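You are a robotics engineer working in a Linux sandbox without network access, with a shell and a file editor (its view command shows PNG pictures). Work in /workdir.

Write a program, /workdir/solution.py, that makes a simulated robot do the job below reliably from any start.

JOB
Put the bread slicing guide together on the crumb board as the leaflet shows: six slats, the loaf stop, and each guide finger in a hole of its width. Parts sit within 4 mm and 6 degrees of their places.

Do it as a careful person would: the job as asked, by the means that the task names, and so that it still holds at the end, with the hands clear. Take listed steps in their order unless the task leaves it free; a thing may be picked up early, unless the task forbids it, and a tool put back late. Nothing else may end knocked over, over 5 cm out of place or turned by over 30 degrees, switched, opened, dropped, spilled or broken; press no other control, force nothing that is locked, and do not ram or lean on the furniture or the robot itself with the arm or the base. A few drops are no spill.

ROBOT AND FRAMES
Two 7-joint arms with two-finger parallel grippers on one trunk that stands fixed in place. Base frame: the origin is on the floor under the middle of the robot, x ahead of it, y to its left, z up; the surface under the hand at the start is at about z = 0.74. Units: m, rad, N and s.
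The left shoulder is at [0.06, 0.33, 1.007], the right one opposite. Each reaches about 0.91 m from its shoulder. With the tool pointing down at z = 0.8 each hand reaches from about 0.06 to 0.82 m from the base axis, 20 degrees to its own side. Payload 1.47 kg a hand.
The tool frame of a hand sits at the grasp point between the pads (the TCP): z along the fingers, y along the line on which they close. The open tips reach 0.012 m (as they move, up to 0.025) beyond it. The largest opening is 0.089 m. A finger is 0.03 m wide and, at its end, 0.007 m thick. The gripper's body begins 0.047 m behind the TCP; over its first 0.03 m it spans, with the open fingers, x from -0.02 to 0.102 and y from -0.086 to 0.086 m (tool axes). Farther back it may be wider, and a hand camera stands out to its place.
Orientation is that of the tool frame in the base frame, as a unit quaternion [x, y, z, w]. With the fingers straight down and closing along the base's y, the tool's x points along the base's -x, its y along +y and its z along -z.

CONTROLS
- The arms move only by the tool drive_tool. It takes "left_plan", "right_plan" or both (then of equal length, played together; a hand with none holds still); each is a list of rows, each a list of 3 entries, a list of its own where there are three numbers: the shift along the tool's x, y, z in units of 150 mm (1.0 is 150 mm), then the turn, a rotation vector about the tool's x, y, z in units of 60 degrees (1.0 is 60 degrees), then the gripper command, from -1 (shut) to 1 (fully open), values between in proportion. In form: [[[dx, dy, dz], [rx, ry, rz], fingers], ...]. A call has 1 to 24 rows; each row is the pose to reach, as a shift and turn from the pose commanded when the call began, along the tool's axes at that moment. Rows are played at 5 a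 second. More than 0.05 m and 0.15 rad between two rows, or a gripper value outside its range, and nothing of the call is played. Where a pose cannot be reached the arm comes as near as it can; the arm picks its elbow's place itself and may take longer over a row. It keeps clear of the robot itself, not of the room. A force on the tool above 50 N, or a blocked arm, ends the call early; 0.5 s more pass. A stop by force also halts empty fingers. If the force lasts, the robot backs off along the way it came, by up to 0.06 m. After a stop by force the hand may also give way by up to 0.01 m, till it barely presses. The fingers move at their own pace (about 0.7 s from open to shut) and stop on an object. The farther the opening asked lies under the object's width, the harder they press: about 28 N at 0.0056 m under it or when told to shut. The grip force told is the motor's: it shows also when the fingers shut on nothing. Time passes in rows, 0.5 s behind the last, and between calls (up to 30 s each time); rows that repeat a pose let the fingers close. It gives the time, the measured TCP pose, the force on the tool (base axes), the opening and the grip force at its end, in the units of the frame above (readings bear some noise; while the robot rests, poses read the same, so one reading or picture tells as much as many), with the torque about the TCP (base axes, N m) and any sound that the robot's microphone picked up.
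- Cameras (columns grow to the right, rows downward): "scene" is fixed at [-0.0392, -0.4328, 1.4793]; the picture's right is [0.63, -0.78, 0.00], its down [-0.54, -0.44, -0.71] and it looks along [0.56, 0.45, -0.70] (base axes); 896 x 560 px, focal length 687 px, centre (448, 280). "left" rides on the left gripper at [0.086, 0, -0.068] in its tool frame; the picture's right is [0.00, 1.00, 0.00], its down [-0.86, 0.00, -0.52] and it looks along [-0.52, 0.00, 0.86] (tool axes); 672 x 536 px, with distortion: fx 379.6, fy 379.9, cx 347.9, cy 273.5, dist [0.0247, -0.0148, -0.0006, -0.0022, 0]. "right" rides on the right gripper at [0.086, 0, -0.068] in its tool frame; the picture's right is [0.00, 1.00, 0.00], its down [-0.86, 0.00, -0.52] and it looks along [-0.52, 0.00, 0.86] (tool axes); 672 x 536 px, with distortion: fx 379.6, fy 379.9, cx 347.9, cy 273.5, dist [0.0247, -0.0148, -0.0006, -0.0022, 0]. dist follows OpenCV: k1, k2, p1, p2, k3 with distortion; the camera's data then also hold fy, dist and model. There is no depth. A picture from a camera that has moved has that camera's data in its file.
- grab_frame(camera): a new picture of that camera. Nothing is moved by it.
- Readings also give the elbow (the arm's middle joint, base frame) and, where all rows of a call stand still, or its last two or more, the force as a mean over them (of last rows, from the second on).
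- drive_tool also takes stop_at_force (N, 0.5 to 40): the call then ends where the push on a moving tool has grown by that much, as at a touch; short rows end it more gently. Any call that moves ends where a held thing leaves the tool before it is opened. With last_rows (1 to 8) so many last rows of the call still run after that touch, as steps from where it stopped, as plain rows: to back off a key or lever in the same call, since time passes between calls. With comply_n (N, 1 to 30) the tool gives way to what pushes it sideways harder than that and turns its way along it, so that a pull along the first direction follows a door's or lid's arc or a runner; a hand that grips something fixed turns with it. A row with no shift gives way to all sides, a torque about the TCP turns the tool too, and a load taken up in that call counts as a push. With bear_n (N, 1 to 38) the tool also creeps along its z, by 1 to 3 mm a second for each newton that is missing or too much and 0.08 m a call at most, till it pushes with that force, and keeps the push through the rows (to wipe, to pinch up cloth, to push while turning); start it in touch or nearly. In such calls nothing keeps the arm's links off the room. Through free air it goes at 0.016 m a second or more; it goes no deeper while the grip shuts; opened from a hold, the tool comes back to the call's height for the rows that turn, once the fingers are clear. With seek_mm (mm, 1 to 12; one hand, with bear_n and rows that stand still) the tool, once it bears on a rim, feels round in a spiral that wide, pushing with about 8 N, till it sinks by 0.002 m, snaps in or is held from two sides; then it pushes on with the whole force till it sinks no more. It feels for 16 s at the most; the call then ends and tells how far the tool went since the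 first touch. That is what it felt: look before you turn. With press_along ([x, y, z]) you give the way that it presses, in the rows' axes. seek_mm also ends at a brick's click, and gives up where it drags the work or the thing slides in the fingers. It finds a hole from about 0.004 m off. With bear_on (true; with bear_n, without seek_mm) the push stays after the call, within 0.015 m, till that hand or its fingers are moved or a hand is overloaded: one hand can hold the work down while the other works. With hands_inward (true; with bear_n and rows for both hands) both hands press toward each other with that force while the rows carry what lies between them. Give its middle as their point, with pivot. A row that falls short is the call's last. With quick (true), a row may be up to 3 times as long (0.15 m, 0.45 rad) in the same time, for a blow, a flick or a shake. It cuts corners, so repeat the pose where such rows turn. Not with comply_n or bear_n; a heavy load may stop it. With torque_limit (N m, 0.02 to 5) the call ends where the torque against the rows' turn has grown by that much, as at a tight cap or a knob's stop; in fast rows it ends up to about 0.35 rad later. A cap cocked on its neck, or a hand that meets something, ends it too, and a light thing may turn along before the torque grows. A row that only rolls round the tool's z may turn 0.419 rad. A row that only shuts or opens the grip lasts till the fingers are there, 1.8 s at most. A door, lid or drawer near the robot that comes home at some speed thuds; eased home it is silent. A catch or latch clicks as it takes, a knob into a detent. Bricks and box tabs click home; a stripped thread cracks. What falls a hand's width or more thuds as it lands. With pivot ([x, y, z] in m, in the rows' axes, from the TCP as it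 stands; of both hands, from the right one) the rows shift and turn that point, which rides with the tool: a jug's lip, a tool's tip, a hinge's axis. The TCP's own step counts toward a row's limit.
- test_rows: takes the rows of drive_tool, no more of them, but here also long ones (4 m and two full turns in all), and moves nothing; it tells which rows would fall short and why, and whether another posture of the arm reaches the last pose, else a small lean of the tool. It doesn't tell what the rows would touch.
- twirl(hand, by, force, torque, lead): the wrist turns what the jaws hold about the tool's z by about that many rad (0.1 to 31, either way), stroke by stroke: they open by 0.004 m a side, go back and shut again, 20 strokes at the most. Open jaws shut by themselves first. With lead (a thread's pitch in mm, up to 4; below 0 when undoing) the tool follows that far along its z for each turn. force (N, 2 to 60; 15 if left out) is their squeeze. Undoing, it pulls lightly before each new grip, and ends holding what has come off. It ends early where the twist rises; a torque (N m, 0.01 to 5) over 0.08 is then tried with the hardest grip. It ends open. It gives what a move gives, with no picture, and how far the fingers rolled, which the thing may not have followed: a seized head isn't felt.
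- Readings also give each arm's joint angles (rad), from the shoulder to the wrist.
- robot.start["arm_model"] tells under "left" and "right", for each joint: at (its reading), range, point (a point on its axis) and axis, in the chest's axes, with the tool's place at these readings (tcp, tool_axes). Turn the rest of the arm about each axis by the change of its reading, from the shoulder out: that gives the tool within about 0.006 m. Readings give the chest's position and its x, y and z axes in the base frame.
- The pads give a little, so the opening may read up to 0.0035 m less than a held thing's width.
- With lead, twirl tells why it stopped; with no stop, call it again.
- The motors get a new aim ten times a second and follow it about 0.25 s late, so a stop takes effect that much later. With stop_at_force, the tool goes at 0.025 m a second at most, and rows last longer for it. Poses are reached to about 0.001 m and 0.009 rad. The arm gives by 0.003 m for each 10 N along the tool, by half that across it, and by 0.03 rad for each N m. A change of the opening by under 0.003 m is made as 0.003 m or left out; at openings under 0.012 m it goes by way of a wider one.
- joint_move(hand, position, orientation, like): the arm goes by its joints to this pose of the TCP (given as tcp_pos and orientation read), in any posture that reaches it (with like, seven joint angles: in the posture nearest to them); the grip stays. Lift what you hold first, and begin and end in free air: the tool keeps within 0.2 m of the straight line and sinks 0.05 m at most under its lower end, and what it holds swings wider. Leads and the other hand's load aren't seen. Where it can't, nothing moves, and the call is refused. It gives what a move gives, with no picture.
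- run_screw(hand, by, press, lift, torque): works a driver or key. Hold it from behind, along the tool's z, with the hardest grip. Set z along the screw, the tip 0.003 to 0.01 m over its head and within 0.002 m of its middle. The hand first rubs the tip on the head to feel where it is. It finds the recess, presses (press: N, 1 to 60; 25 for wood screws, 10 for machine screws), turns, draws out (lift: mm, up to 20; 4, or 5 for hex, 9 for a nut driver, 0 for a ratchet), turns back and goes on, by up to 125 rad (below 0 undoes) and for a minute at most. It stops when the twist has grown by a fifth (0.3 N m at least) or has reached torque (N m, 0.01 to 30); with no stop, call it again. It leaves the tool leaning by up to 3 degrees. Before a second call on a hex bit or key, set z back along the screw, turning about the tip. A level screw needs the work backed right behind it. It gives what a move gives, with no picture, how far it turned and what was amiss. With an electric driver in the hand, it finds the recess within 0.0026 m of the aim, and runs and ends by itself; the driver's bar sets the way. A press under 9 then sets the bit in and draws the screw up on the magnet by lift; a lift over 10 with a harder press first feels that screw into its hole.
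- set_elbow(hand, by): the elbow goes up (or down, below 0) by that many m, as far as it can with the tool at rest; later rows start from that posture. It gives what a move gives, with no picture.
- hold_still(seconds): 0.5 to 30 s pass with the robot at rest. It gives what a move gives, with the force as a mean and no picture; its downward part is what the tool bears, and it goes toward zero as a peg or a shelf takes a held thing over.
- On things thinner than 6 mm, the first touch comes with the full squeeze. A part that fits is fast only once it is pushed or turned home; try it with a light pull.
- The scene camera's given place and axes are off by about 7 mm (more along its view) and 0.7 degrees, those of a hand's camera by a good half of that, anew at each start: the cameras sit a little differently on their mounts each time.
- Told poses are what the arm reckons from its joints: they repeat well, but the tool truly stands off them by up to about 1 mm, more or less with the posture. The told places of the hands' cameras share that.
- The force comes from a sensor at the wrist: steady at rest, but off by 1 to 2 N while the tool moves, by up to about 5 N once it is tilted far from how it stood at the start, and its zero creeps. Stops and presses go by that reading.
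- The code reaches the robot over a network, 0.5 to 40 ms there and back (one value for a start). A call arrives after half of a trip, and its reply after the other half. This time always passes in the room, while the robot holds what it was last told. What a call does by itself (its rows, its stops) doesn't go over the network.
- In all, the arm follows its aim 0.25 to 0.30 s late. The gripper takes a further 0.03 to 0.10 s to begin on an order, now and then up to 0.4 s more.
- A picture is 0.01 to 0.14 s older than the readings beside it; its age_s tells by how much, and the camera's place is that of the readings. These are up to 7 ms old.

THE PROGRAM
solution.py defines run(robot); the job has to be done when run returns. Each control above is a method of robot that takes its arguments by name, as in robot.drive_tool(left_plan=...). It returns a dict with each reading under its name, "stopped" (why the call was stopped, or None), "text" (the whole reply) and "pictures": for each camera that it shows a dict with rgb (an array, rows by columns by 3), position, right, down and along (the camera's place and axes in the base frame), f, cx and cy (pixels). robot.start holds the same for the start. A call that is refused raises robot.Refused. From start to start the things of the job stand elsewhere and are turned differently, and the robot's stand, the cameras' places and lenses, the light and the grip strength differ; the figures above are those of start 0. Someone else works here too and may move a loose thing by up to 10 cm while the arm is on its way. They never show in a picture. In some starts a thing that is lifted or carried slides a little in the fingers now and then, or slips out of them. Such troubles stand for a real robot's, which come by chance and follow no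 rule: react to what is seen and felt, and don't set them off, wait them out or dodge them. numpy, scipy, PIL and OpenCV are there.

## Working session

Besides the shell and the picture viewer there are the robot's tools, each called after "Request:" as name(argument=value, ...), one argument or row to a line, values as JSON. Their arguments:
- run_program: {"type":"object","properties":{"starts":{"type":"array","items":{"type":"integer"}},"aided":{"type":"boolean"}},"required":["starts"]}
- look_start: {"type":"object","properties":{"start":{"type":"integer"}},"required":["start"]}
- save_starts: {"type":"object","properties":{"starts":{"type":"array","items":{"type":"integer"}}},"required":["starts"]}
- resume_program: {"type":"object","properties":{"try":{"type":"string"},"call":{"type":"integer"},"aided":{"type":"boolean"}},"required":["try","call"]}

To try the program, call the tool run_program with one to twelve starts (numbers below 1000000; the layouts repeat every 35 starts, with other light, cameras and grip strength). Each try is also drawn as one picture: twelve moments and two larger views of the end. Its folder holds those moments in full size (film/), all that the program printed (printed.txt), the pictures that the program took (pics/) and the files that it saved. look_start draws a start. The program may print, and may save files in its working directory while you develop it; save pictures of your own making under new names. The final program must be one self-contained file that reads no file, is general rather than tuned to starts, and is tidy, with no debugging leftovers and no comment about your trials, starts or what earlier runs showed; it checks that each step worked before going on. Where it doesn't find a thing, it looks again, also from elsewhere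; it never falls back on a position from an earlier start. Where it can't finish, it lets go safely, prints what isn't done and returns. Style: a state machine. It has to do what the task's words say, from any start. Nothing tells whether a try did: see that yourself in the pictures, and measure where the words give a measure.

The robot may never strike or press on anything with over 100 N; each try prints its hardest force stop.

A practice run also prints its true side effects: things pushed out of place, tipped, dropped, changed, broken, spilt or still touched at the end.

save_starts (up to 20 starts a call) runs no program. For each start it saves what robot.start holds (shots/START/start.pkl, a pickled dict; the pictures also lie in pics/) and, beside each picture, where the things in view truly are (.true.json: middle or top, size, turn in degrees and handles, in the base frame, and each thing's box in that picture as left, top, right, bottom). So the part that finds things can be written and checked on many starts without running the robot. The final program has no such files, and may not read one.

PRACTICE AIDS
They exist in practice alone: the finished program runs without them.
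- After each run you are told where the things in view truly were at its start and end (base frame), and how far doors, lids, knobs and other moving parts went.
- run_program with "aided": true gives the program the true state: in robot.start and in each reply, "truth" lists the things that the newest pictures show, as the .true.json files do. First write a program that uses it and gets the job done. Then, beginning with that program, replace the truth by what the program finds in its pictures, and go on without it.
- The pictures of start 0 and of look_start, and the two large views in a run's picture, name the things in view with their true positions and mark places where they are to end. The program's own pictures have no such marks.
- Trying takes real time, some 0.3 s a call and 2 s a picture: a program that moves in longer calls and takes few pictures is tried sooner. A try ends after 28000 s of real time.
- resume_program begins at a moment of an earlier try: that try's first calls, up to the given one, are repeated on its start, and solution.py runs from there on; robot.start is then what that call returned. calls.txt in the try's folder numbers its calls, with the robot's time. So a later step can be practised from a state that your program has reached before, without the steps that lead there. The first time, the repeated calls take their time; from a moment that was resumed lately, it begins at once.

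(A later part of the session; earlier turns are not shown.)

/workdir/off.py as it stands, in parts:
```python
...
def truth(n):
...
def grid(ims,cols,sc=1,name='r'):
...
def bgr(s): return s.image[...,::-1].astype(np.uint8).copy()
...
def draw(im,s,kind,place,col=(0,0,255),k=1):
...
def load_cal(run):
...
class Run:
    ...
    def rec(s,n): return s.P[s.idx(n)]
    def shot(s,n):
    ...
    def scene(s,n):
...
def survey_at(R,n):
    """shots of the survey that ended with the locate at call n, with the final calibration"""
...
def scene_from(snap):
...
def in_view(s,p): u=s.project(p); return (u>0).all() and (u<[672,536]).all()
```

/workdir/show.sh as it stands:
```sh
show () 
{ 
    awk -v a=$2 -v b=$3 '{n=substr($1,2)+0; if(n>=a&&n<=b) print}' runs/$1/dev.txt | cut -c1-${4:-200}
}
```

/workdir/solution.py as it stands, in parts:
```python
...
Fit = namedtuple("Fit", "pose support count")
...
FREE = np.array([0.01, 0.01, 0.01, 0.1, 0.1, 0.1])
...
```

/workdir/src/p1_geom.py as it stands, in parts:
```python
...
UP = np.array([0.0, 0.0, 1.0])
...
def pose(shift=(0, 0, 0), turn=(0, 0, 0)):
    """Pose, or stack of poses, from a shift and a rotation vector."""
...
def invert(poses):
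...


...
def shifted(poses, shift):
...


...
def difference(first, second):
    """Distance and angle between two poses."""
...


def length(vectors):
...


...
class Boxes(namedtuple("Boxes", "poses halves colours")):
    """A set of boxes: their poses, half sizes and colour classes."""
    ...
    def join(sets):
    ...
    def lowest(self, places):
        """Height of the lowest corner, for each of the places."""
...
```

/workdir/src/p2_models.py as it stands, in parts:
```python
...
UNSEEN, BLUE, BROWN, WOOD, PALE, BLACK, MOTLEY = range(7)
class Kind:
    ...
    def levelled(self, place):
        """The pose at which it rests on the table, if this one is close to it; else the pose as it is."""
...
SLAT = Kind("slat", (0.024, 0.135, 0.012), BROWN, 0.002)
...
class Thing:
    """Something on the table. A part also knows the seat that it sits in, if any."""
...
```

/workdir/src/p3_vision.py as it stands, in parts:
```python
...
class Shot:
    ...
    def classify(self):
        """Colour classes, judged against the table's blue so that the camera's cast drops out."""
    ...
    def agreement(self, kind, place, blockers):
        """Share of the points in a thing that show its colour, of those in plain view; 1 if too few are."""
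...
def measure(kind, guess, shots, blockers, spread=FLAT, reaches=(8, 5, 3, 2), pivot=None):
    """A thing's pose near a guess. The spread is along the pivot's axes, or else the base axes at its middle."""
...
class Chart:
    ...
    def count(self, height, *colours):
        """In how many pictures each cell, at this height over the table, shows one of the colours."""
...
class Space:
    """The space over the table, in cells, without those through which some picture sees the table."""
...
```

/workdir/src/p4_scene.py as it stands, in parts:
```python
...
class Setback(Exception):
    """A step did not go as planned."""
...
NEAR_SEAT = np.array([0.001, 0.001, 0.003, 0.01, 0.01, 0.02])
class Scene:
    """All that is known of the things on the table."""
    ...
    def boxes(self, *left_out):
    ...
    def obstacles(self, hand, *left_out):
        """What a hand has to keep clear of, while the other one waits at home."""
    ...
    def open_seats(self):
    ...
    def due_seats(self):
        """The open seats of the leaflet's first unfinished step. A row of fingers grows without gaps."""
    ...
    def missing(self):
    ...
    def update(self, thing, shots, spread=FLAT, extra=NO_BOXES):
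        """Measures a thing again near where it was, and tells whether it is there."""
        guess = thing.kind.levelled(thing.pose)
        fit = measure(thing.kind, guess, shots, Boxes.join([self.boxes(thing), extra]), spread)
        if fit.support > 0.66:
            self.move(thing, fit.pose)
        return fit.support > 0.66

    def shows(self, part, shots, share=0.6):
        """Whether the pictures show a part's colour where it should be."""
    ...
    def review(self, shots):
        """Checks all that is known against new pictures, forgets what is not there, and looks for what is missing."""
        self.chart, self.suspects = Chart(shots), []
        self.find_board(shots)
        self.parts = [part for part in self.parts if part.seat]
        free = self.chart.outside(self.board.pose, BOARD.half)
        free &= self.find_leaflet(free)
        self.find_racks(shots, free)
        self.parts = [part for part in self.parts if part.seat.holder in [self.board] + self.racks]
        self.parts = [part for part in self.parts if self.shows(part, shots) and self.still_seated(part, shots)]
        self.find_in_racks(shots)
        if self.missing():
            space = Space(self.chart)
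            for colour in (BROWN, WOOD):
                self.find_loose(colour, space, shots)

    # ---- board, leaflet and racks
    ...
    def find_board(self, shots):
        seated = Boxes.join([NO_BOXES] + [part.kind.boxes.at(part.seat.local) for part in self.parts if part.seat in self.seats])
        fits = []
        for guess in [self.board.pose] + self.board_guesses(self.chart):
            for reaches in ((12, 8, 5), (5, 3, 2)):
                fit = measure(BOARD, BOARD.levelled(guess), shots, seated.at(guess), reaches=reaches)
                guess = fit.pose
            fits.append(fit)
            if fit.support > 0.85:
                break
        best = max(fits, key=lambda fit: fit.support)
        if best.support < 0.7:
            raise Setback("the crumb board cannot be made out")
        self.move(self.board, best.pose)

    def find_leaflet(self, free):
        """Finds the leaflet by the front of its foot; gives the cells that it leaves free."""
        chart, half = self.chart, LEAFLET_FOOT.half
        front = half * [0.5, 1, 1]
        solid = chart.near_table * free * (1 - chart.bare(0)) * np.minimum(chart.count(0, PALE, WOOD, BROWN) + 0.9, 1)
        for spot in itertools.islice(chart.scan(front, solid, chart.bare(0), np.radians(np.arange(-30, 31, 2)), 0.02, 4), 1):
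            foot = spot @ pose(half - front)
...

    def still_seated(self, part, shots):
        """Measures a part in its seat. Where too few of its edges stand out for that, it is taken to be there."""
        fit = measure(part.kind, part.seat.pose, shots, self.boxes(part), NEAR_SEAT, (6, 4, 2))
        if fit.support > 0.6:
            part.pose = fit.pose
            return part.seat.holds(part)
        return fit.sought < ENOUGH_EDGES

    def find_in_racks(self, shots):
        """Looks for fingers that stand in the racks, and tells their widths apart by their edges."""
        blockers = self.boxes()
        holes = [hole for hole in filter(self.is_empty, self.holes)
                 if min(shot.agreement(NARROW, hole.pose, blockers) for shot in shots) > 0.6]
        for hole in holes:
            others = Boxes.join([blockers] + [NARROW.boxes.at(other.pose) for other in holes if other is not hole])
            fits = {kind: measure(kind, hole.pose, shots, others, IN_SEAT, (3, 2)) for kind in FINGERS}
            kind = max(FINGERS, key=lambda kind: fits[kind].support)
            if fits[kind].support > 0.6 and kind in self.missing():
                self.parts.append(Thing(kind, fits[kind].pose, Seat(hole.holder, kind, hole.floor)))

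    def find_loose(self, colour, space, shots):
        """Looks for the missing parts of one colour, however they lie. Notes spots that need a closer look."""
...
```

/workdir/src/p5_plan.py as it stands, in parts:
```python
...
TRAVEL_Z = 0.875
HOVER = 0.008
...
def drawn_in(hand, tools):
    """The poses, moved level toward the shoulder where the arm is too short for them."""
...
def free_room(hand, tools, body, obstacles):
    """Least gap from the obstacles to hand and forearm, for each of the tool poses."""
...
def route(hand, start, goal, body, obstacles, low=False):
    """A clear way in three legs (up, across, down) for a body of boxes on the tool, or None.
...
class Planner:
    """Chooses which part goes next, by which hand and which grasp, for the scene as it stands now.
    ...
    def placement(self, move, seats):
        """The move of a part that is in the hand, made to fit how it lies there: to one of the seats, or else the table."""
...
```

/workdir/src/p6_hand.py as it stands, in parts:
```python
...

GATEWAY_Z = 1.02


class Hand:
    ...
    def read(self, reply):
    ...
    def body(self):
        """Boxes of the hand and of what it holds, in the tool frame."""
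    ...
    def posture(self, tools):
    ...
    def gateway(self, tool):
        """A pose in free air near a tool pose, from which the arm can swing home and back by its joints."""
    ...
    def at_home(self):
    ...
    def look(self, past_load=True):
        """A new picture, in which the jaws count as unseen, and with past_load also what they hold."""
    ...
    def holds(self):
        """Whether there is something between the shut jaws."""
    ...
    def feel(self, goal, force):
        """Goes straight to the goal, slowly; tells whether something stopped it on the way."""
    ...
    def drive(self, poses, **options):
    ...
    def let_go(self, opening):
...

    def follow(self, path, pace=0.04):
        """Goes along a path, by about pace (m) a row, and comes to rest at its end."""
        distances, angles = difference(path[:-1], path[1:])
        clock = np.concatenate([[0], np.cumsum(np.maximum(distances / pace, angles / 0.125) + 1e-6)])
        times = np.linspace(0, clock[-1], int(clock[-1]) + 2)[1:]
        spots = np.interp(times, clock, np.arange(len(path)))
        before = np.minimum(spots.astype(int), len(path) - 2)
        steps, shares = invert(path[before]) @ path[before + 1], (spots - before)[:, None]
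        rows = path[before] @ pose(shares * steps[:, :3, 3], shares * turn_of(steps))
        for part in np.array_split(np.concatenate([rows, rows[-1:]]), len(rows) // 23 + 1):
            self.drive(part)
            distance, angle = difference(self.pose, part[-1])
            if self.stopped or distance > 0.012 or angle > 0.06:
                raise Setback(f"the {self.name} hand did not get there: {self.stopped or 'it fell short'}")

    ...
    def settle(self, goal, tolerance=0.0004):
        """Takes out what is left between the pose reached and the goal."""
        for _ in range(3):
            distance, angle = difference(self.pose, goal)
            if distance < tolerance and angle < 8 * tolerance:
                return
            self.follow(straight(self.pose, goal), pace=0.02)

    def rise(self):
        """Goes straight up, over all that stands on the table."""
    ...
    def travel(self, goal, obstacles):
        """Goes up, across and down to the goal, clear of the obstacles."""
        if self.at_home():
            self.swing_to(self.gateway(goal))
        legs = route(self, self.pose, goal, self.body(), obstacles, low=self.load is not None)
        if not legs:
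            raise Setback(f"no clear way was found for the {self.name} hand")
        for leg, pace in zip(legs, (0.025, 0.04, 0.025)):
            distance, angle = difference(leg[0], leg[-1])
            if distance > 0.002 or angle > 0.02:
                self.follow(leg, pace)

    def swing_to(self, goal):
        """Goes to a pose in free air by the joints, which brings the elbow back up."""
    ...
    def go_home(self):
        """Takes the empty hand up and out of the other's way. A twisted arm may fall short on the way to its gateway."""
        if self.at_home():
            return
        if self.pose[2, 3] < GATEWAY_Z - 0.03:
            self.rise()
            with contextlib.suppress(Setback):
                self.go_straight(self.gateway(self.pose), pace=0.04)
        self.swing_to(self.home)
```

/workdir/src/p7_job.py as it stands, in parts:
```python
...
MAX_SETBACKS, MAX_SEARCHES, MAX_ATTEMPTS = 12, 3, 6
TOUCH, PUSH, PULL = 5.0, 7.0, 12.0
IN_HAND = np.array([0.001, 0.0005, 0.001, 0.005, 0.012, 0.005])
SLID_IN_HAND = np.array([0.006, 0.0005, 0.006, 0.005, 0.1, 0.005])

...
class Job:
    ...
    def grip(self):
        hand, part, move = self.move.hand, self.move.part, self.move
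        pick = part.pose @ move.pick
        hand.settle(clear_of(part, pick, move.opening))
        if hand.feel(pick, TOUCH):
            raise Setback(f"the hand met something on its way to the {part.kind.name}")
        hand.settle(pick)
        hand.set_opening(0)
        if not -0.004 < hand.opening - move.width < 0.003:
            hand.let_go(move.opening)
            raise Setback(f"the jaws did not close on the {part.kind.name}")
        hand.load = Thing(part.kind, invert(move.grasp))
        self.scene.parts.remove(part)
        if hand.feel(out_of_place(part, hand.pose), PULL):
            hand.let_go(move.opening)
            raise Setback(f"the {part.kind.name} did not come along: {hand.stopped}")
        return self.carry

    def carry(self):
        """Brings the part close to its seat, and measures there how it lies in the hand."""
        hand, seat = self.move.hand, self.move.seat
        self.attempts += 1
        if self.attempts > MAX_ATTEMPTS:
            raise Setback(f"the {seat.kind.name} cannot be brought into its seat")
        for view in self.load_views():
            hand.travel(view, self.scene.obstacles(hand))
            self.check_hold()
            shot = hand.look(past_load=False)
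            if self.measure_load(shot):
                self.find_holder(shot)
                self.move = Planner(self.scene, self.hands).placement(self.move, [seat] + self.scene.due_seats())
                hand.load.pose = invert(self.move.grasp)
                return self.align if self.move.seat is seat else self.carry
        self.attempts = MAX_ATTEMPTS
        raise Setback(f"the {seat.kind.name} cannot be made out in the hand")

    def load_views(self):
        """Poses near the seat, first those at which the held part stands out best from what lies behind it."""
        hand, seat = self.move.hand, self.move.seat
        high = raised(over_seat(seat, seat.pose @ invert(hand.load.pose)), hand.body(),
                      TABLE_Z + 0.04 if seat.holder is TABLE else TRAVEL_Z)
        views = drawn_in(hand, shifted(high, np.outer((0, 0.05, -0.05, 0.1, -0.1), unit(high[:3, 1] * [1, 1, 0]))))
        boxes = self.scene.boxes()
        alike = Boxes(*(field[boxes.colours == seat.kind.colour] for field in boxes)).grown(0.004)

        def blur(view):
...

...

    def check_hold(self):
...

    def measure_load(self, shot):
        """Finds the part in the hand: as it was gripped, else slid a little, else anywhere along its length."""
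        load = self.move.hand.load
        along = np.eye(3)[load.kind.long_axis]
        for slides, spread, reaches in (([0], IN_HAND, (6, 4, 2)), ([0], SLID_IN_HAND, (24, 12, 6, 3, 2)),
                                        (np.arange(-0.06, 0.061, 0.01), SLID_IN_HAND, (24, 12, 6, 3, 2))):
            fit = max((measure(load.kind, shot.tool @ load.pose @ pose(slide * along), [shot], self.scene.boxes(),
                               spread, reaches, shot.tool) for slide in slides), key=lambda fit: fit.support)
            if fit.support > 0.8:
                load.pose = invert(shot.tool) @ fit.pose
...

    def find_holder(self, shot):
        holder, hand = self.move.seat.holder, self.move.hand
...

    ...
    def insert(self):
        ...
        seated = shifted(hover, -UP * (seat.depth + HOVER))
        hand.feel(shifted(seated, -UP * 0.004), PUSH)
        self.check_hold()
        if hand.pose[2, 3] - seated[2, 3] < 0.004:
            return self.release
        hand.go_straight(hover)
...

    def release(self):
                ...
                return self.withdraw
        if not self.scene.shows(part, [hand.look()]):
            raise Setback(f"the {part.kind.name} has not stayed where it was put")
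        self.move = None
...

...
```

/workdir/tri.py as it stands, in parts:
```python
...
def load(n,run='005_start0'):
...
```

```bash
cd /workdir && cat > t20.py <<'E'
exec(open('off.py').read())
res=pickle.load(open('inhand.pkl','rb')); np.set_printoptions(precision=1)
E={k:[] for k in('tight','slid','slid2','slid3')}
for r in res:
    F={k:Fit(*r[k]) for k in E}; e0=(r['true']-r['G'][:3,3])*1e3
    for k in E: E[k].append((F[k].pose[:3,3]-r['true'])*1e3)
    if F['tight'].support<.9 or length(E['tight'][-1])>2 or F['slid2'].agreeing>F['tight'].agreeing+1.5:
        print(r['run'],r['n'],r['kind'][:6],'off',e0,'|',' | '.join('%d/%d e%.1f,%.1f r%.1f'%(F[k].agreeing,F[k].sought,length(E[k][-1][:2]),E[k][-1][2],np.degrees(difference(F[k].pose,r['G'])[1])) for k in('tight','slid2','slid3')))
for k in E:
    e=np.array(E[k]); print(k,np.percentile(length(e[:,:2]),[50,90,99]),np.percentile(abs(e[:,2]),[50,90,99]))
E
python t20.py
```

```text
009_start1 225 loaf s off [-0.2  0.6  0.2] | 15/19 e0.9,-0.1 r0.0 | 15/19 e0.8,0.3 r0.5 | 15/19 e0.8,0.3 r0.5
009_start1 526 medium off [ 0.5 -1.   0.5] | 18/18 e0.6,-0.6 r0.5 | 19/19 e0.6,-0.6 r0.5 | 19/19 e0.6,-0.6 r0.5
009_start11 258 wide g off [-0.3  0.3 -2.8] | 8/14 e0.3,2.8 r0.1 | 14/14 e0.7,1.3 r0.2 | 14/14 e0.7,1.3 r0.2
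009_start12 104 slat off [ 0.7 -0.7 -0.3] | 30/34 e0.6,0.2 r0.1 | 31/34 e0.6,0.2 r0.4 | 31/34 e0.6,0.2 r0.4
009_start12 160 slat off [0.9 0.1 0.5] | 36/41 e1.2,-0.1 r0.2 | 36/41 e1.2,-0.1 r0.2 | 36/41 e1.2,-0.1 r0.2
009_start2 295 slat off [ 0.1  0.1 -4.2] | 25/41 e0.2,1.9 r0.4 | 41/41 e0.5,0.3 r0.3 | 41/41 e0.5,0.3 r0.3
009_start2 297 slat off [-0.6  0.2 -3.8] | 36/41 e0.4,1.0 r0.5 | 41/41 e0.3,-0.2 r0.3 | 41/41 e0.3,-0.2 r0.3
009_start2 299 slat off [-0.1  0.1 -4.7] | 35/41 e0.1,1.9 r0.4 | 41/41 e0.3,0.8 r0.3 | 41/41 e0.3,0.8 r0.3
009_start2 301 slat off [-0.8 -0.4 -4.4] | 27/41 e0.9,1.9 r0.4 | 41/41 e0.6,0.4 r0.3 | 41/41 e0.6,0.4 r0.3
009_start2 303 slat off [-0.5  0.  -3.8] | 26/41 e0.4,1.4 r0.5 | 41/41 e0.1,-0.1 r0.3 | 41/41 e0.1,-0.1 r0.3
009_start6 108 slat off [0.3 0.1 0. ] | 37/41 e0.4,-0.2 r0.2 | 37/41 e0.4,-0.1 r0.3 | 37/41 e0.4,-0.1 r0.3
009_start6 255 slat off [ 1.2 -2.7  1.2] | 15/24 e2.9,-0.6 r0.3 | 23/23 e0.7,-0.6 r1.0 | 23/23 e0.7,-0.6 r1.0
009_start7 186 slat off [-0.1 -0.2  0.4] | 35/41 e0.1,0.3 r0.3 | 30/31 e1.5,0.8 r0.8 | 30/31 e1.5,0.8 r0.8
009_start7 269 loaf s off [0.1 0.4 0.7] | 18/18 e0.6,-0.7 r0.1 | 18/18 e0.5,-0.5 r0.3 | 18/18 e0.5,-0.4 r0.3
009_start8 53 slat off [ 1.2 -0.6 -1.5] | 37/42 e0.4,0.1 r0.2 | 41/41 e0.5,-0.1 r0.5 | 41/41 e0.5,-0.1 r0.5
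009_start8 139 slat off [ 1.7 -0.3  0.7] | 23/42 e1.6,0.2 r0.2 | 31/31 e0.1,0.7 r0.6 | 31/31 e0.1,0.7 r0.6
009_start8 167 slat off [ 0.9 -0.4  1. ] | 37/42 e0.8,-0.4 r0.3 | 37/42 e0.8,-0.3 r0.5 | 37/42 e0.8,-0.3 r0.5
009_start8 178 slat off [ 1.   0.3 -2. ] | 31/42 e0.6,1.8 r0.1 | 35/42 e0.6,1.8 r0.2 | 35/42 e0.6,1.8 r0.2
011_start11 81 slat off [-0.4 -0.6  0.1] | 33/42 e0.4,1.2 r1.1 | 41/42 e0.6,0.3 r3.0 | 41/42 e0.6,0.3 r3.0
011_start11 144 slat off [-0.5 -0.4 -4.8] | 13/32 e0.5,4.9 r0.2 | 31/31 e0.6,0.2 r6.5 | 31/31 e0.6,0.2 r6.5
011_start11 174 slat off [-1.1  0.1 -1.3] | 29/31 e0.9,1.1 r0.5 | 32/31 e0.4,0.8 r0.5 | 32/31 e0.4,0.8 r0.5
011_start11 239 slat off [ 2.1 -0.1 -1.1] | 3/24 e1.2,1.5 r0.3 | 23/24 e0.3,-0.2 r1.7 | 23/24 e0.3,-0.2 r1.7
011_start11 241 slat off [ 2.  -0.1 -1.5] | 14/24 e0.9,1.8 r0.6 | 24/24 e0.2,0.3 r1.7 | 24/24 e0.2,0.3 r1.7
011_start11 243 slat off [ 2.  -0.4 -1.6] | 12/23 e0.6,2.2 r0.5 | 20/22 e0.5,0.5 r1.7 | 20/22 e0.5,0.5 r1.7
011_start11 245 slat off [ 2.3  0.3 -1.5] | 13/23 e1.2,1.7 r0.4 | 24/24 e0.2,0.2 r1.7 | 24/24 e0.2,0.2 r1.7
011_start11 247 slat off [ 2.7 -0.3 -1.3] | 0/22 e2.5,1.4 r0.1 | 17/22 e1.4,2.3 r2.9 | 18/22 e1.3,2.2 r2.8
011_start11 394 wide g off [-0.7 -0.4  1.2] | 13/13 e0.2,-0.6 r0.2 | 13/14 e0.9,-0.1 r0.5 | 13/14 e0.9,-0.1 r0.5
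011_start11 405 wide g off [-0.8 -2.6 -1. ] | 18/21 e2.0,0.7 r0.6 | 19/21 e1.6,0.9 r1.4 | 19/21 e1.6,0.9 r1.4
011_start11 416 wide g off [-0.5 -1.4 -3.3] | 13/20 e0.5,3.5 r0.5 | 18/20 e0.5,1.0 r1.6 | 19/20 e0.6,1.1 r1.6
011_start11 445 wide g off [-0.7 -0.1 -2. ] | 17/17 e1.0,1.5 r0.1 | 17/17 e0.9,1.4 r0.2 | 17/17 e0.9,1.4 r0.2
011_start11 472 medium off [ 0.1  0.6 -1. ] | 3/7 e0.2,1.0 r0.3 | 7/7 e0.5,1.1 r1.1 | 7/7 e0.5,1.1 r1.1
011_start11 474 medium off [ 0.1  1.2 -0.5] | 4/9 e0.5,0.6 r0.6 | 9/9 e0.2,0.6 r1.1 | 9/9 e0.2,0.6 r1.1
011_start11 476 medium off [ 0.3  0.7 -0.1] | 1/1 e0.6,0.0 r0.0 | 1/1 e0.5,-0.2 r0.2 | 1/1 e0.5,-0.2 r0.2
011_start11 538 narrow off [-0.3 -0.6  0.7] | 15/15 e0.3,-0.7 r0.2 | 15/15 e0.4,-1.1 r0.5 | 15/15 e0.4,-1.1 r0.5
011_start11 540 narrow off [-0.7 -0.1  0.5] | 17/17 e0.5,-0.4 r0.3 | 17/17 e0.5,-0.4 r0.6 | 17/17 e0.5,-0.4 r0.6
011_start11 868 narrow off [-0.9  0.5  2.8] | 14/14 e0.5,-2.8 r0.2 | 13/13 e0.5,-2.7 r0.3 | 13/13 e0.5,-2.7 r0.3
011_start13 128 slat off [-0.4 -0.   0.6] | 34/42 e0.4,1.2 r0.8 | 35/41 e0.5,2.0 r1.3 | 35/41 e0.5,2.0 r1.3
011_start13 208 slat off [ 0.7 -0.2  0.6] | 17/29 e0.7,-0.9 r0.3 | 29/29 e0.7,-2.2 r1.5 | 29/29 e0.7,-2.2 r1.5
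011_start13 300 slat off [ 0.2 -0.5  0.4] | 20/31 e0.5,0.4 r0.8 | 40/42 e0.7,-0.2 r3.8 | 38/42 e0.7,-0.2 r3.8
011_start13 350 loaf s off [-0.3  0.2 -7.1] | 29/33 e0.4,6.7 r0.3 | 32/33 e0.2,1.5 r0.3 | 32/33 e0.2,1.4 r0.3
011_start13 359 loaf s off [ 0.3  0.3 -5.9] | 30/33 e0.4,5.6 r0.3 | 32/33 e0.4,2.3 r0.4 | 32/33 e0.4,2.3 r0.4
011_start13 367 loaf s off [ 0.7  0.3 -6.4] | 30/33 e0.7,6.2 r0.1 | 31/33 e0.7,3.4 r0.1 | 31/33 e0.7,3.4 r0.1
011_start13 378 loaf s off [-0.2  0.6 -5.8] | 27/33 e0.6,5.8 r0.0 | 28/33 e0.6,4.0 r0.2 | 28/33 e0.6,4.0 r0.2
011_start13 477 loaf s off [ 0.6  0.3 -0.1] | 38/43 e0.6,-0.1 r0.2 | 37/42 e0.7,-0.5 r0.3 | 37/42 e0.7,-0.5 r0.4
011_start13 724 wide g off [ 0.5  0.7 -4.7] | 23/29 e0.7,4.4 r0.4 | 23/29 e1.6,1.3 r0.5 | 29/29 e1.6,-1.5 r1.3
011_start13 797 medium off [ 0.4 -0.8 -1.3] | 23/29 e0.7,1.1 r0.4 | 29/29 e0.7,-0.3 r0.3 | 29/29 e0.7,-0.3 r0.3
011_start27 638 narrow off [-0.3  0.8 -0.3] | 15/15 e0.6,-0.0 r0.3 | 15/15 e0.6,-0.3 r0.6 | 12/13 e3.2,-5.0 r0.7
011_start27 640 narrow off [-0.7  1.  -0.2] | 15/15 e1.0,-0.3 r0.1 | 14/14 e1.2,-0.5 r0.4 | 12/13 e3.1,-5.4 r0.8
011_start27 642 narrow off [-0.1  0.7 -0.2] | 14/14 e0.3,-0.2 r0.1 | 13/13 e0.4,-0.4 r0.3 | 12/14 e2.9,-5.4 r0.8
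011_start27 673 narrow off [ 0.2 -0.1 -0.6] | 12/13 e0.4,0.4 r0.1 | 12/13 e0.4,0.3 r0.3 | 10/15 e2.4,3.6 r0.7
011_start27 675 narrow off [ 0.3  0.9 -0.5] | 11/11 e0.8,0.4 r0.0 | 11/11 e0.9,0.4 r0.1 | 11/11 e0.9,0.4 r0.1
011_start27 677 narrow off [-0.7  0.9 -0.8] | 13/13 e1.1,1.4 r0.3 | 13/13 e1.1,1.6 r0.5 | 13/13 e1.1,1.6 r0.5
011_start3 135 slat off [-1.4 -0.4 -1. ] | 36/41 e1.5,0.3 r0.1 | 36/42 e1.5,0.1 r0.4 | 36/42 e1.5,0.1 r0.4
011_start3 146 slat off [-0.9 -1.5  0.2] | 23/32 e1.5,-1.1 r0.7 | 28/32 e1.7,-0.3 r2.9 | 28/32 e1.7,-0.3 r2.9
011_start3 179 slat off [-0.2  0.4 -1.1] | 27/32 e0.7,0.9 r0.3 | 26/32 e0.7,0.5 r0.6 | 26/32 e0.7,0.5 r0.6
011_start3 282 slat off [ 0.5 -0.1 -3.6] | 27/31 e0.5,2.5 r0.4 | 31/31 e0.5,0.7 r2.1 | 31/31 e0.5,0.7 r2.1
011_start3 972 wide g off [-0.2 -0.  -6.5] | 13/21 e0.2,6.5 r0.1 | 17/20 e0.7,5.2 r2.1 | 19/23 e0.8,7.4 r3.2
011_start3 975 wide g off [-0.5  1.4 -9.4] | 21/29 e1.2,9.1 r0.0 | 23/29 e1.9,3.8 r0.3 | 23/29 e1.9,3.8 r0.2
011_start3 1039 wide g off [-0.3 -0.8  0.4] | 15/15 e0.8,-0.4 r0.1 | 15/15 e0.7,-0.2 r0.1 | 15/15 e0.7,-0.2 r0.1
011_start7 380 slat off [ 0.6 -0.2 -0.5] | 37/42 e0.5,0.6 r0.1 | 37/42 e0.5,0.6 r0.4 | 37/42 e0.5,0.6 r0.4
011_start7 555 wide g off [0.6 0.5 2.5] | 22/29 e1.1,-2.7 r0.3 | 29/29 e1.7,-1.6 r1.0 | 29/29 e1.7,-1.6 r1.0
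011_start9 106 slat off [-0.5 -1.5 -0.5] | 32/41 e1.4,0.3 r0.4 | 32/41 e1.4,0.2 r0.5 | 32/41 e1.4,0.2 r0.5
011_start9 108 slat off [-0.2 -0.5  0.4] | 36/41 e0.6,-0.6 r0.4 | 36/41 e0.6,-0.7 r0.6 | 35/41 e0.6,-0.7 r0.6
011_start9 138 slat off [-0.5 -0.9  0.8] | 31/41 e0.8,-0.5 r0.6 | 32/41 e0.8,-0.6 r0.7 | 34/41 e0.8,-0.6 r0.7
011_start9 140 slat off [-0.4 -0.6  0.4] | 33/37 e0.5,0.0 r0.4 | 34/38 e0.5,-0.1 r0.7 | 34/38 e0.5,-0.1 r0.7
011_start9 168 slat off [-0.2 -0.4 -0.2] | 32/41 e0.6,-0.0 r1.0 | 29/31 e0.7,-0.4 r1.5 | 29/31 e0.7,-0.4 r1.5
011_start9 279 loaf s off [ 0.7 -0.8  1.3] | 30/36 e1.0,-1.4 r0.8 | 34/35 e1.0,-1.7 r1.3 | 34/35 e1.0,-1.7 r1.3
011_start9 652 narrow off [-0.6 -1.9  0.2] | 29/29 e1.8,-1.3 r0.2 | 29/29 e3.1,-3.0 r0.8 | 29/29 e3.1,-3.0 r0.8
tight [0.6 1.2 1.7] [0.4 1.2 5.9]
slid [0.6 1.5 3.2] [0.5 1.8 5. ]
slid2 [0.6 1.3 2.9] [0.4 1.5 3.2]
slid3 [0.6 1.4 3.2] [0.5 1.8 4.9]
```

```bash
cd /workdir && . ./show.sh; show 011_start3 190 212 230; cat > t21.py <<'E'
exec(open('off.py').read())
R=Run('011_start3')
for p in R.P:
    if 195<=p['n']<=225 and p['truth']:
        print(p['n'],p['state'],[(t['centre'],t['yaw']) for t in p['truth'] if t['name']=='board slat' and t['centre'][2]<.76])
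R=Run('011_start27')
s=R.shot(414); sc=R.scene(414); h=s.hand; h.partner=[o for o in R.hands if o is not h][0]; h.pose=s.tool; 
obs=sc.obstacles(h)
print(h.name,h.pose[:3,3],h.pose[:3,2],h.opening,'room',free_room(h,h.pose,h.body(),obs),vars(h.posture(h.pose)))
E
python t21.py
```

```text
[190 250s]   shows 1.00
[190 250s] release (0.1) 
[190 250s] choose (0.2) right slat [0.547, -0.253, 0.746] up[-0.0, -0.0, -1.0] -> step 2 [68.0, 0.0, 2] lean 10 cost 1.00 open 54 grasp [-0.   -4.33 24.64] skew 0
[194 256s]   measure slat [ 0.88  0.14 -0.01  0.    0.   -0.18] support 0.90 of 28
[194 256s]   shows 1.00
[197 259s]   measure slat [-0.2  -0.12 -0.28  0.04 -0.   -0.  ] support 0.99 of 31
[197 259s]   shows 1.00
[197 259s] approach (0.1) 
[206 269s] grip RAISED Setback('the jaws did not close on the slat')
[207 270s] recover (0.0) 
197 approach [([0.488, -0.25, 0.746], -12.0), ([0.547, -0.253, 0.746], 0.0)]
216 survey [([0.488, -0.25, 0.746], -12.0), ([0.551, -0.353, 0.746], 0.0)]
219 survey [([0.488, -0.25, 0.746], -12.0), ([0.551, -0.353, 0.746], 0.0)]
222 survey [([0.488, -0.25, 0.746], -12.0), ([0.551, -0.353, 0.746], 0.0)]
225 survey [([0.488, -0.25, 0.746], -12.0), ([0.551, -0.353, 0.746], 0.0)]
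left [0.6388 0.1644 0.9009] [ 0.7338 -0.4584 -0.5014] 0.02 room 0.03 {'wrist': array([0.4629, 0.2257, 1.08  ]), 'stretch': np.float64(0.42256992252372094), 'forearm': array([[ 0.3213, -0.6771,  0.6621,  0.4231],
       [-0.8144, -0.5543, -0.1717,  0.236 ],
       [ 0.4833, -0.484 , -0.7295,  1.1238],
       [ 0.    ,  0.    ,  0.    ,  1.    ]]), 'heading': np.float64(-0.2537690533517046), 'lean': np.float64(0.257536723787771), 'fold': np.float64(2.1308482467031236), 'bend': np.float64(0.37548841880411205), 'roll': np.float64(-2.5688257568087236)}
```

```bash
cd /workdir && python - <<'E'
def sub(p,a,b):
    s=open(p).read(); assert s.count(a)==1,(p,a,s.count(a)); open(p,'w').write(s.replace(a,b))
p='src/p6_hand.py'
sub(p,'''GATEWAY_Z = 1.02
''','''GATEWAY_Z = 1.02
TOUCH, PUSH, GUARD, PULL = 5.0, 7.0, 9.0, 12.0
''')
sub(p,'''    def follow(self, path, pace=0.04):
        """Goes along a path, by about pace (m) a row, and comes to rest at its end."""
''','''    def follow(self, path, pace=0.04):
        """Goes along a path, by about pace (m) a row, and comes to rest at its end. Down among the things it feels its way."""
        guarded = path[-1, 2, 3] < path[0, 2, 3] - 0.005 and self.body().lowest(path[-1]) < TRAVEL_Z - 0.01
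''')
sub(p,'''            self.drive(part)
''','''            self.drive(part, **({"stop_at_force": GUARD} if guarded else {}))
''')
sub(p,'''        """Goes up, across and down to the goal, clear of the obstacles."""
        if self.at_home():
            self.swing_to(self.gateway(goal))
        legs = route(self, self.pose, goal, self.body(), obstacles, low=self.load is not None)
        if not legs:
''','''        """Goes up, across and down to the goal, clear of the obstacles; an empty hand by way of its home if need be."""
        legs = not self.at_home() and route(self, self.pose, goal, self.body(), obstacles, low=self.load is not None)
        if not legs and self.load is None:
            self.go_home()
            self.swing_to(self.gateway(goal))
            legs = route(self, self.pose, goal, self.body(), obstacles)
        if not legs:
''')
p='src/p7_job.py'
sub(p,'''TOUCH, PUSH, PULL = 5.0, 7.0, 12.0
''','')
sub(p,'''SLID_IN_HAND = np.array([0.006, 0.0005, 0.006, 0.005, 0.1, 0.005])''','''SLID_IN_HAND = np.array([0.005, 0.0005, 0.005, 0.025, 0.08, 0.025])''')
sub(p,'''            hand.let_go(move.opening)
            raise Setback(f"the {part.kind.name} did not come along: {hand.stopped}")''','''            hand.let_go(move.opening)
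            raise Setback(f"the {part.kind.name} did not come along")''')
a=open(p).read(); i=a.index('        for view in self.load_views():'); j=a.index('    def load_views')
sub(p,a[i:j],'''        fits = []
        for view in self.load_views():
            hand.travel(view, self.scene.obstacles(hand))
            self.check_hold()
            shot = hand.look(past_load=False)
            fits.append(self.measure_load(shot))
            if fits[-1].support > 0.75:
                break
        fits = [fit for fit in fits if fit.share > 0.75]
        if not fits:
            self.attempts = MAX_ATTEMPTS
            raise Setback(f"the {seat.kind.name} cannot be made out in the hand")
        hand.load.pose = max(fits, key=lambda fit: fit.agreeing).pose
        self.find_holder(shot)
        self.move = Planner(self.scene, self.hands).placement(self.move, [seat] + self.scene.due_seats())
        hand.load.pose = invert(self.move.grasp)
        return self.align if self.move.seat is seat else self.carry

''')
a=open(p).read(); i=a.index('    def measure_load'); j=a.index('    def find_holder')
sub(p,a[i:j],'''    def measure_load(self, shot):
        """Fits the held part in the tool frame: as it was gripped, unless it clearly fits better as having slid."""
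        load, blockers = self.move.hand.load, self.scene.boxes()
        fits = [measure(load.kind, shot.tool @ load.pose, [shot], blockers, spread, reaches, shot.tool)
                for spread, reaches in ((IN_HAND, (6, 4, 2)), (SLID_IN_HAND, (12, 6, 3, 2)), (SLID_IN_HAND, (24, 12, 6, 3, 2)))]
        best = fits[np.argmax([fit.agreeing - 1.5 * index for index, fit in enumerate(fits)])]
        return best._replace(pose=invert(shot.tool) @ best.pose)

''')
sub(p,'''        hand.feel(shifted(seated, -UP * 0.004), PUSH)
        self.check_hold()
        if hand.pose[2, 3] - seated[2, 3] < 0.004:
''','''        bears = hand.feel(shifted(seated, -UP * 0.008), PUSH)
        self.check_hold()
        if bears and hand.pose[2, 3] - seated[2, 3] < (seat.depth / 3 or HOVER):
''')
sub(p,'''        if not self.scene.shows(part, [hand.look()]):
''','''        if not self.scene.is_at(part, seat, [hand.look()]):
''')
sub(p,'''        with contextlib.suppress(Setback):
            move = Planner(self.scene, self.hands).placement(self.move, [])
            hand.travel(drawn_in(hand, shifted(move.seat.pose @ move.grasp, UP * 0.06)), self.scene.obstacles(hand))
''','''        for _ in range(3):
            with contextlib.suppress(Setback):
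                hand.rise()
                move = Planner(self.scene, self.hands).placement(self.move, [])
                hand.travel(drawn_in(hand, shifted(move.seat.pose @ move.grasp, UP * 0.06)), self.scene.obstacles(hand))
                break
''')
p='src/p4_scene.py'
sub(p,'''        guess = thing.kind.levelled(thing.pose)
        fit = measure(thing.kind, guess, shots, Boxes.join([self.boxes(thing), extra]), spread)
''','''        guess, blockers = thing.kind.levelled(thing.pose), Boxes.join([self.boxes(thing), extra])
        fit = max((measure(thing.kind, guess, shots, blockers, spread, reaches) for reaches in ((4, 3, 2), (8, 5, 3, 2))),
                  key=lambda fit: fit.agreeing)
''')
sub(p,'''        self.parts = [part for part in self.parts if self.shows(part, shots) and self.still_seated(part, shots)]
        self.find_in_racks(shots)
        if self.missing():
            space = Space(self.chart)
            for colour in (BROWN, WOOD):
                self.find_loose(colour, space, shots)
''','''        self.parts = [part for part in self.parts if self.is_at(part, part.seat, shots)]
        self.find_in_racks(shots)
        if self.missing():
            space = Space(self.chart)
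            for colour in (BROWN, WOOD):
                self.find_loose(colour, space, shots)
            self.find_covered(shots)
''')
a=open(p).read(); i=a.index('    def still_seated'); j=a.index('    def find_in_racks')
sub(p,a[i:j],'''    def is_at(self, part, seat, shots):
        """Checks a part in its seat; by its colour alone where too few of its edges stand out."""
        fit = measure(part.kind, seat.pose, shots, self.boxes(part), NEAR_SEAT, (6, 4, 2))
        if fit.support > 0.6:
            part.pose = fit.pose
        return self.shows(part, shots) and seat.holds(part) and (fit.support > 0.6 or fit.sought < ENOUGH_EDGES)

    def find_covered(self, shots):
        """Looks in the board's seats for missing parts, now that it is known what lies over them."""
        for seat in self.open_seats():
            part = Thing(seat.kind, seat.pose, seat)
            if seat.kind in self.missing() and self.is_at(part, seat, shots):
                self.parts.append(part)

''')
E
cat > t22.py <<'E'
exec(open('off.py').read())
import multiprocessing as mp
def work(run):
    R=Run(run); out=[]
    for p in R.P:
        if p['state']!='release': continue
        s=R.shot(p['n']); sc=R.scene(p['n']); part=sc.parts[-1]; seat=part.seat
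        if seat is None: continue
        fit = measure(part.kind, seat.pose, [s], sc.boxes(part), NEAR_SEAT, (6, 4, 2))
        ok=sc.is_at(part,seat,[s]); d=difference(seat.pose,fit.pose)
        out.append((run,p['n'],part.kind.name[:6],ok,'%d/%d'%fit[1:],'%.1f mm %.1f deg'%(d[0]*1e3,np.degrees(d[1])),'%.2f'%s.agreement(part.kind,part.pose,sc.boxes(part))))
    return out
runs=[d.split('/')[1] for d in sorted(glob.glob('runs/011*')+glob.glob('runs/009*'))]
with mp.Pool(2) as P: res=sum(P.map(work,runs),[])
print(len(res))
for r in res:
    if not r[3]: print(r)
import collections
for k in ('slat','loaf s','narrow','medium','wide g'): print(k,[r[4] for r in res if r[2]==k][:25])
E
python t22.py
```

```text
208
('009_start6', 117, 'slat', np.False_, '12/16', '3.3 mm 0.1 deg', '1.00')
('009_start6', 145, 'slat', np.False_, '14/16', '4.6 mm 0.0 deg', '1.00')
('009_start6', 175, 'slat', np.False_, '14/16', '4.3 mm 0.2 deg', '1.00')
('009_start6', 240, 'slat', np.False_, '13/16', '3.8 mm 0.0 deg', '1.00')
('009_start7', 69, 'slat', np.False_, '14/16', '4.0 mm 0.2 deg', '1.00')
('011_start13', 84, 'slat', np.False_, '15/16', '5.1 mm 0.1 deg', '1.00')
('011_start7', 359, 'slat', np.False_, '14/16', '4.2 mm 0.2 deg', '1.00')
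slat ['15/16', '15/16', '14/16', '14/16', '12/16', '13/16', '15/16', '13/16', '13/16', '15/16', '14/16', '13/16', '14/16', '14/16', '14/16', '14/16', '13/16', '13/16', '10/16', '12/16', '14/16', '14/16', '13/16', '10/15', '14/16']
loaf s ['46/46', '22/23', '35/36', '30/29', '29/29', '36/36', '22/23', '34/36', '30/31', '39/39', '28/29', '33/36']
narrow ['10/10', '10/10', '0/0', '16/17', '15/17', '22/22', '0/0', '22/22', '10/11', '21/21', '17/17', '22/22', '7/8', '3/4', '0/0', '22/22', '8/9', '17/17', '14/16', '23/23', '5/8', '21/21', '19/20', '0/0', '0/0']
medium ['11/11', '15/15', '0/0', '0/0', '2/2', '15/15', '3/3', '15/15', '0/0', '7/8', '8/8', '16/16', '0/0', '6/10', '9/9', '0/0', '0/0', '2/2', '9/9', '10/10', '9/15', '9/10', '0/0', '10/10', '13/16']
wide g ['0/0', '8/8', '0/0', '0/0', '0/0', '8/8', '0/0', '0/0', '2/4', '0/0', '11/12', '10/10', '0/0', '0/0', '9/9', '4/10', '9/12', '0/0', '4/12', '8/11', '1/3', '7/8', '5/9', '8/11', '7/9']
```

```bash
cd /workdir && python - <<'E'
def sub(p,a,b):
    s=open(p).read(); assert s.count(a)==1,(p,a,s.count(a)); open(p,'w').write(s.replace(a,b))
sub('src/p7_job.py','if not self.scene.is_at(part, seat, [hand.look()]):','if not self.scene.shows(part, [hand.look()]):')
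p='src/p4_scene.py'
sub(p,'if self.is_at(part, part.seat, shots)]','if self.is_seated(part, shots)]')
sub(p,'def is_at(self, part, seat, shots):','def is_seated(self, part, shots):')
sub(p,'fit = measure(part.kind, seat.pose, shots, self.boxes(part), NEAR_SEAT, (6, 4, 2))','fit = measure(part.kind, part.seat.pose, shots, self.boxes(part), NEAR_SEAT, (6, 4, 2))')
sub(p,'and seat.holds(part) and (fit','and part.seat.holds(part) and (fit')
sub(p,'self.is_at(part, seat, shots):','self.is_seated(part, shots):')
E
cat t7.py; cat > t23.py <<'E'
exec(open('off.py').read())
R=Run('011_start3')
for n in (549,858):
    shots=survey_at(R,n); sc=R.scene(n); sc=scene_from(R.rec(n)['scene']); t=time.time(); sc.review(shots)
    print(n,len(sc.parts),[k.name for k in sc.missing()],sc.suspects,time.time()-t,[(p.kind.name,p.position) for p in sc.parts if not p.seat])
    for seat in sc.seats[:6]:
        part=Thing(SLAT,seat.pose,seat); others=[p for p in sc.parts if p.seat is seat]
        bl=sc.boxes(*others); fit = measure(SLAT, seat.pose, shots, bl, NEAR_SEAT, (6, 4, 2))
        print('  ',seat.pose[:3,3],len(others),'%d/%d'%fit[1:],difference(fit.pose,seat.pose),np.array([s.agreement(SLAT,seat.pose,bl) for s in shots]).round(2))
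E
python t23.py
```

```text
from off import *
import off
def report(name,sc,T,t):
    errs=[]
    for tt in T:
        c=[p for p in sc.parts+[sc.board] if p.kind.name==tt['name'].replace('board slat','slat')]
        p=min(c,key=lambda p:length(p.position-tt['centre']),default=None)
        errs.append(99 if p is None else length(p.position-tt['centre'])*1e3)
    print(name,'racks',len(sc.racks),'missing',[k.name for k in sc.missing()],'strays',len(sc.strays()),'seated',19-len(sc.open_seats()),'suspects',len(sc.suspects),'maxerr %.1f'%max(errs),T[np.argmax(errs)]['name'],'%.1f s'%(time.time()-t),flush=True)
if __name__=='__main__':
  for run in RUNS[int(sys.argv[1])::2]:
    n,hands,shots,B=load_cal(run)
    for s in shots: s.classify()
    sc=Scene(); sc.board.pose=B; t=time.time(); sc.review(shots); report(n,sc,truth(n),t)Traceback (most recent call last):
  File "/workdir/t23.py", line 4, in <module>
    shots=survey_at(R,n); sc=R.scene(n); sc=scene_from(R.rec(n)['scene']); t=time.time(); sc.review(shots)
                             ~~~~~~~^^^
  File "<string>", line 89, in scene
  File "<string>", line 81, in rec
  File "<string>", line 79, in idx
IndexError: list index out of range
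```

```bash
cd /workdir && sed -i "s/sc=R.scene(n); sc=scene_from(R.rec(n)\['scene'\])/sc=scene_from([p for p in R.P if p['n']<=n][-1]['scene'])/" t23.py && python t23.py
```

```text
549 19 [] [array([ 0.5831, -0.0453,  0.7716])] 14.402125597000122 [('wide guide finger', array([ 0.6057, -0.0368,  0.7781])), ('wide guide finger', array([ 0.668 , -0.0329,  0.7864]))]
   [0.5877 0.0742 0.7655] 1 118/136 (np.float64(9.992076585535036e-05), np.float64(0.0023855720183522736)) [1.   1.   1.   1.   1.   1.   1.   1.   0.9  1.   1.   0.97 1.   1.  ]
   [0.588  0.0353 0.7656] 1 157/183 (np.float64(0.0008576158111929595), np.float64(0.00359307278480784)) [1.   1.   1.   1.   1.   1.   1.   1.   0.97 1.   1.   1.   1.   1.  ]
   [ 0.5882 -0.0037  0.7656] 1 169/186 (np.float64(0.0005850498545266355), np.float64(0.0033933732432299074)) [1.   1.   1.   1.   1.   1.   1.   1.   0.94 1.   1.   1.   1.   1.  ]
   [ 0.5885 -0.0427  0.7657] 1 157/194 (np.float64(0.0006345860809602995), np.float64(0.0017799335654672197)) [1.   1.   1.   0.94 1.   1.   1.   1.   1.   1.   1.   1.   1.   0.97]
   [ 0.5887 -0.0817  0.7657] 1 193/220 (np.float64(0.0009197423325023482), np.float64(0.0021803620716684393)) [1.   1.   1.   1.   0.98 0.96 1.   1.   1.   1.   1.   1.   1.   1.  ]
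   [ 0.589  -0.1207  0.7658] 1 202/218 (np.float64(0.0008914196342741944), np.float64(0.003575423105637163)) [1.   1.   1.   1.   1.   1.   1.   1.   1.   1.   1.   1.   1.   0.98]
858 19 [] [array([ 0.5941, -0.0434,  0.7709])] 27.918283700942993 [('wide guide finger', array([0.4806, 0.2019, 0.7927])), ('wide guide finger', array([ 0.6053, -0.0371,  0.7778]))]
   [0.5876 0.0742 0.7655] 1 269/323 (np.float64(0.0009765833799548773), np.float64(0.0036434018143518825)) [1.   1.   1.   1.   1.   1.   1.   1.   0.92 1.   1.   0.95 1.   1.   0.98 1.   1.   1.   1.   1.   1.   1.   1.  ]
   [0.5878 0.0352 0.7655] 1 306/357 (np.float64(0.0008733435709952053), np.float64(0.003684347714618368)) [1. 1. 1. 1. 1. 1. 1. 1. 1. 1. 1. 1. 1. 1. 1. 1. 1. 1. 1. 1. 1. 1. 1.]
   [ 0.5881 -0.0038  0.7655] 1 259/305 (np.float64(0.001080755428424816), np.float64(0.006143479387820701)) [1. 1. 1. 1. 1. 1. 1. 1. 1. 1. 1. 1. 1. 1. 1. 1. 1. 1. 1. 1. 1. 1. 1.]
   [ 0.5883 -0.0428  0.7655] 1 261/319 (np.float64(0.0012258534310060616), np.float64(0.005419676106127072)) [1. 1. 1. 1. 1. 1. 1. 1. 1. 1. 1. 1. 1. 1. 1. 1. 1. 1. 1. 1. 1. 1. 1.]
   [ 0.5885 -0.0818  0.7655] 1 324/379 (np.float64(0.0011310561632068982), np.float64(0.0038376516308894475)) [1.   1.   1.   1.   1.   1.   1.   1.   1.   1.   1.   1.   1.   1.   1.   1.   0.98 1.   1.   1.   1.   1.   0.98]
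   [ 0.5888 -0.1208  0.7656] 1 281/334 (np.float64(0.001020173135280345), np.float64(0.0047880467389093155)) [1.   1.   1.   1.   1.   1.   1.   1.   1.   1.   1.   1.   1.   1.   1.   1.   0.98 1.   1.   0.98 1.   0.97 0.98]
```

```bash
cd /workdir && cat > t24.py <<'E'
exec(open('off.py').read())
n,hands,shots,B=load_cal('007_start6')
for s in shots: s.classify()
sc=Scene(); sc.board.pose=B
_t=Scene.try_part
def t2(self,kind,guess,shots):
    r=_t(self,kind,guess,shots); print(kind.name,guess[:3,3],guess[2,:3],'->','%.2f'%r[0],r[1].position,r[1].pose[2,:3]); return r
Scene.try_part=t2
sc.review(shots)
T=[t for t in truth(6) if t['name']=='board slat' and t['centre'][0]>.8][0]; print(T)
P=pose(T['centre'],UP*np.radians(T['yaw'])); part=min(sc.parts,key=lambda p:length(p.position-P[:3,3]))
ims=[]
for s in shots:
    if in_view(s,P[:3,3]) or in_view(s,part.position):
        im=bgr(s); draw(im,s,SLAT,P,(0,255,0)); draw(im,s,SLAT,part.pose,(0,0,255)); ims.append(im)
bl=sc.boxes(part); print(measure(SLAT,P,shots,bl)[1:],measure(SLAT,part.pose,shots,bl,FREE,(2,))[1:])
grid(ims,2,1)
E
python t24.py
```

```text
loaf stop [ 0.77   -0.0441  0.7754] [-0.0345 -0.0007 -0.9994] -> 0.95 [ 0.7722 -0.0412  0.7799] [-0.     -0.0002 -1.    ]
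slat [ 0.7713 -0.0422  0.7555] [-0.9878  0.038  -0.1513] -> 0.65 [ 0.7718 -0.0413  0.7525] [1.     0.0001 0.0003]
slat [ 0.548  -0.3095  0.744 ] [-0.0144  0.014  -0.9998] -> 0.95 [ 0.5477 -0.3107  0.7462] [ 0.0002  0.     -1.    ]
slat [0.562  0.3168 0.7446] [0.0373 0.0046 0.9993] -> 0.98 [0.5616 0.3179 0.7457] [0.0001 0.0008 1.    ]
slat [ 0.5492 -0.4636  0.7465] [-0.023   0.0345 -0.9991] -> 0.96 [ 0.5473 -0.4643  0.746 ] [-0.0002  0.     -1.    ]
slat [0.4669 0.2318 0.7446] [-0.0571 -0.0146  0.9983] -> 0.94 [0.4652 0.2323 0.7458] [0.     0.0017 1.    ]
slat [0.8875 0.2774 0.7476] [-0.6533  0.0019 -0.7571] -> 0.96 [0.8883 0.2763 0.7458] [ 0.0001  0.0003 -1.    ]
slat [ 0.8242 -0.3444  0.8039] [-0.1424 -0.975   0.1706] -> 0.73 [ 0.8257 -0.3434  0.8067] [-0.1818 -0.9719  0.1493]
{'name': 'board slat', 'centre': [0.889, 0.277, 0.746], 'size': [0.024, 0.135, 0.012], 'yaw': 8.0, 'tilt': 0, 'foot_top_z': [0.74, 0.752]}
(np.float64(119.0), np.float64(122.99999999999999)) (np.float64(117.0), np.float64(122.99999999999999))
```

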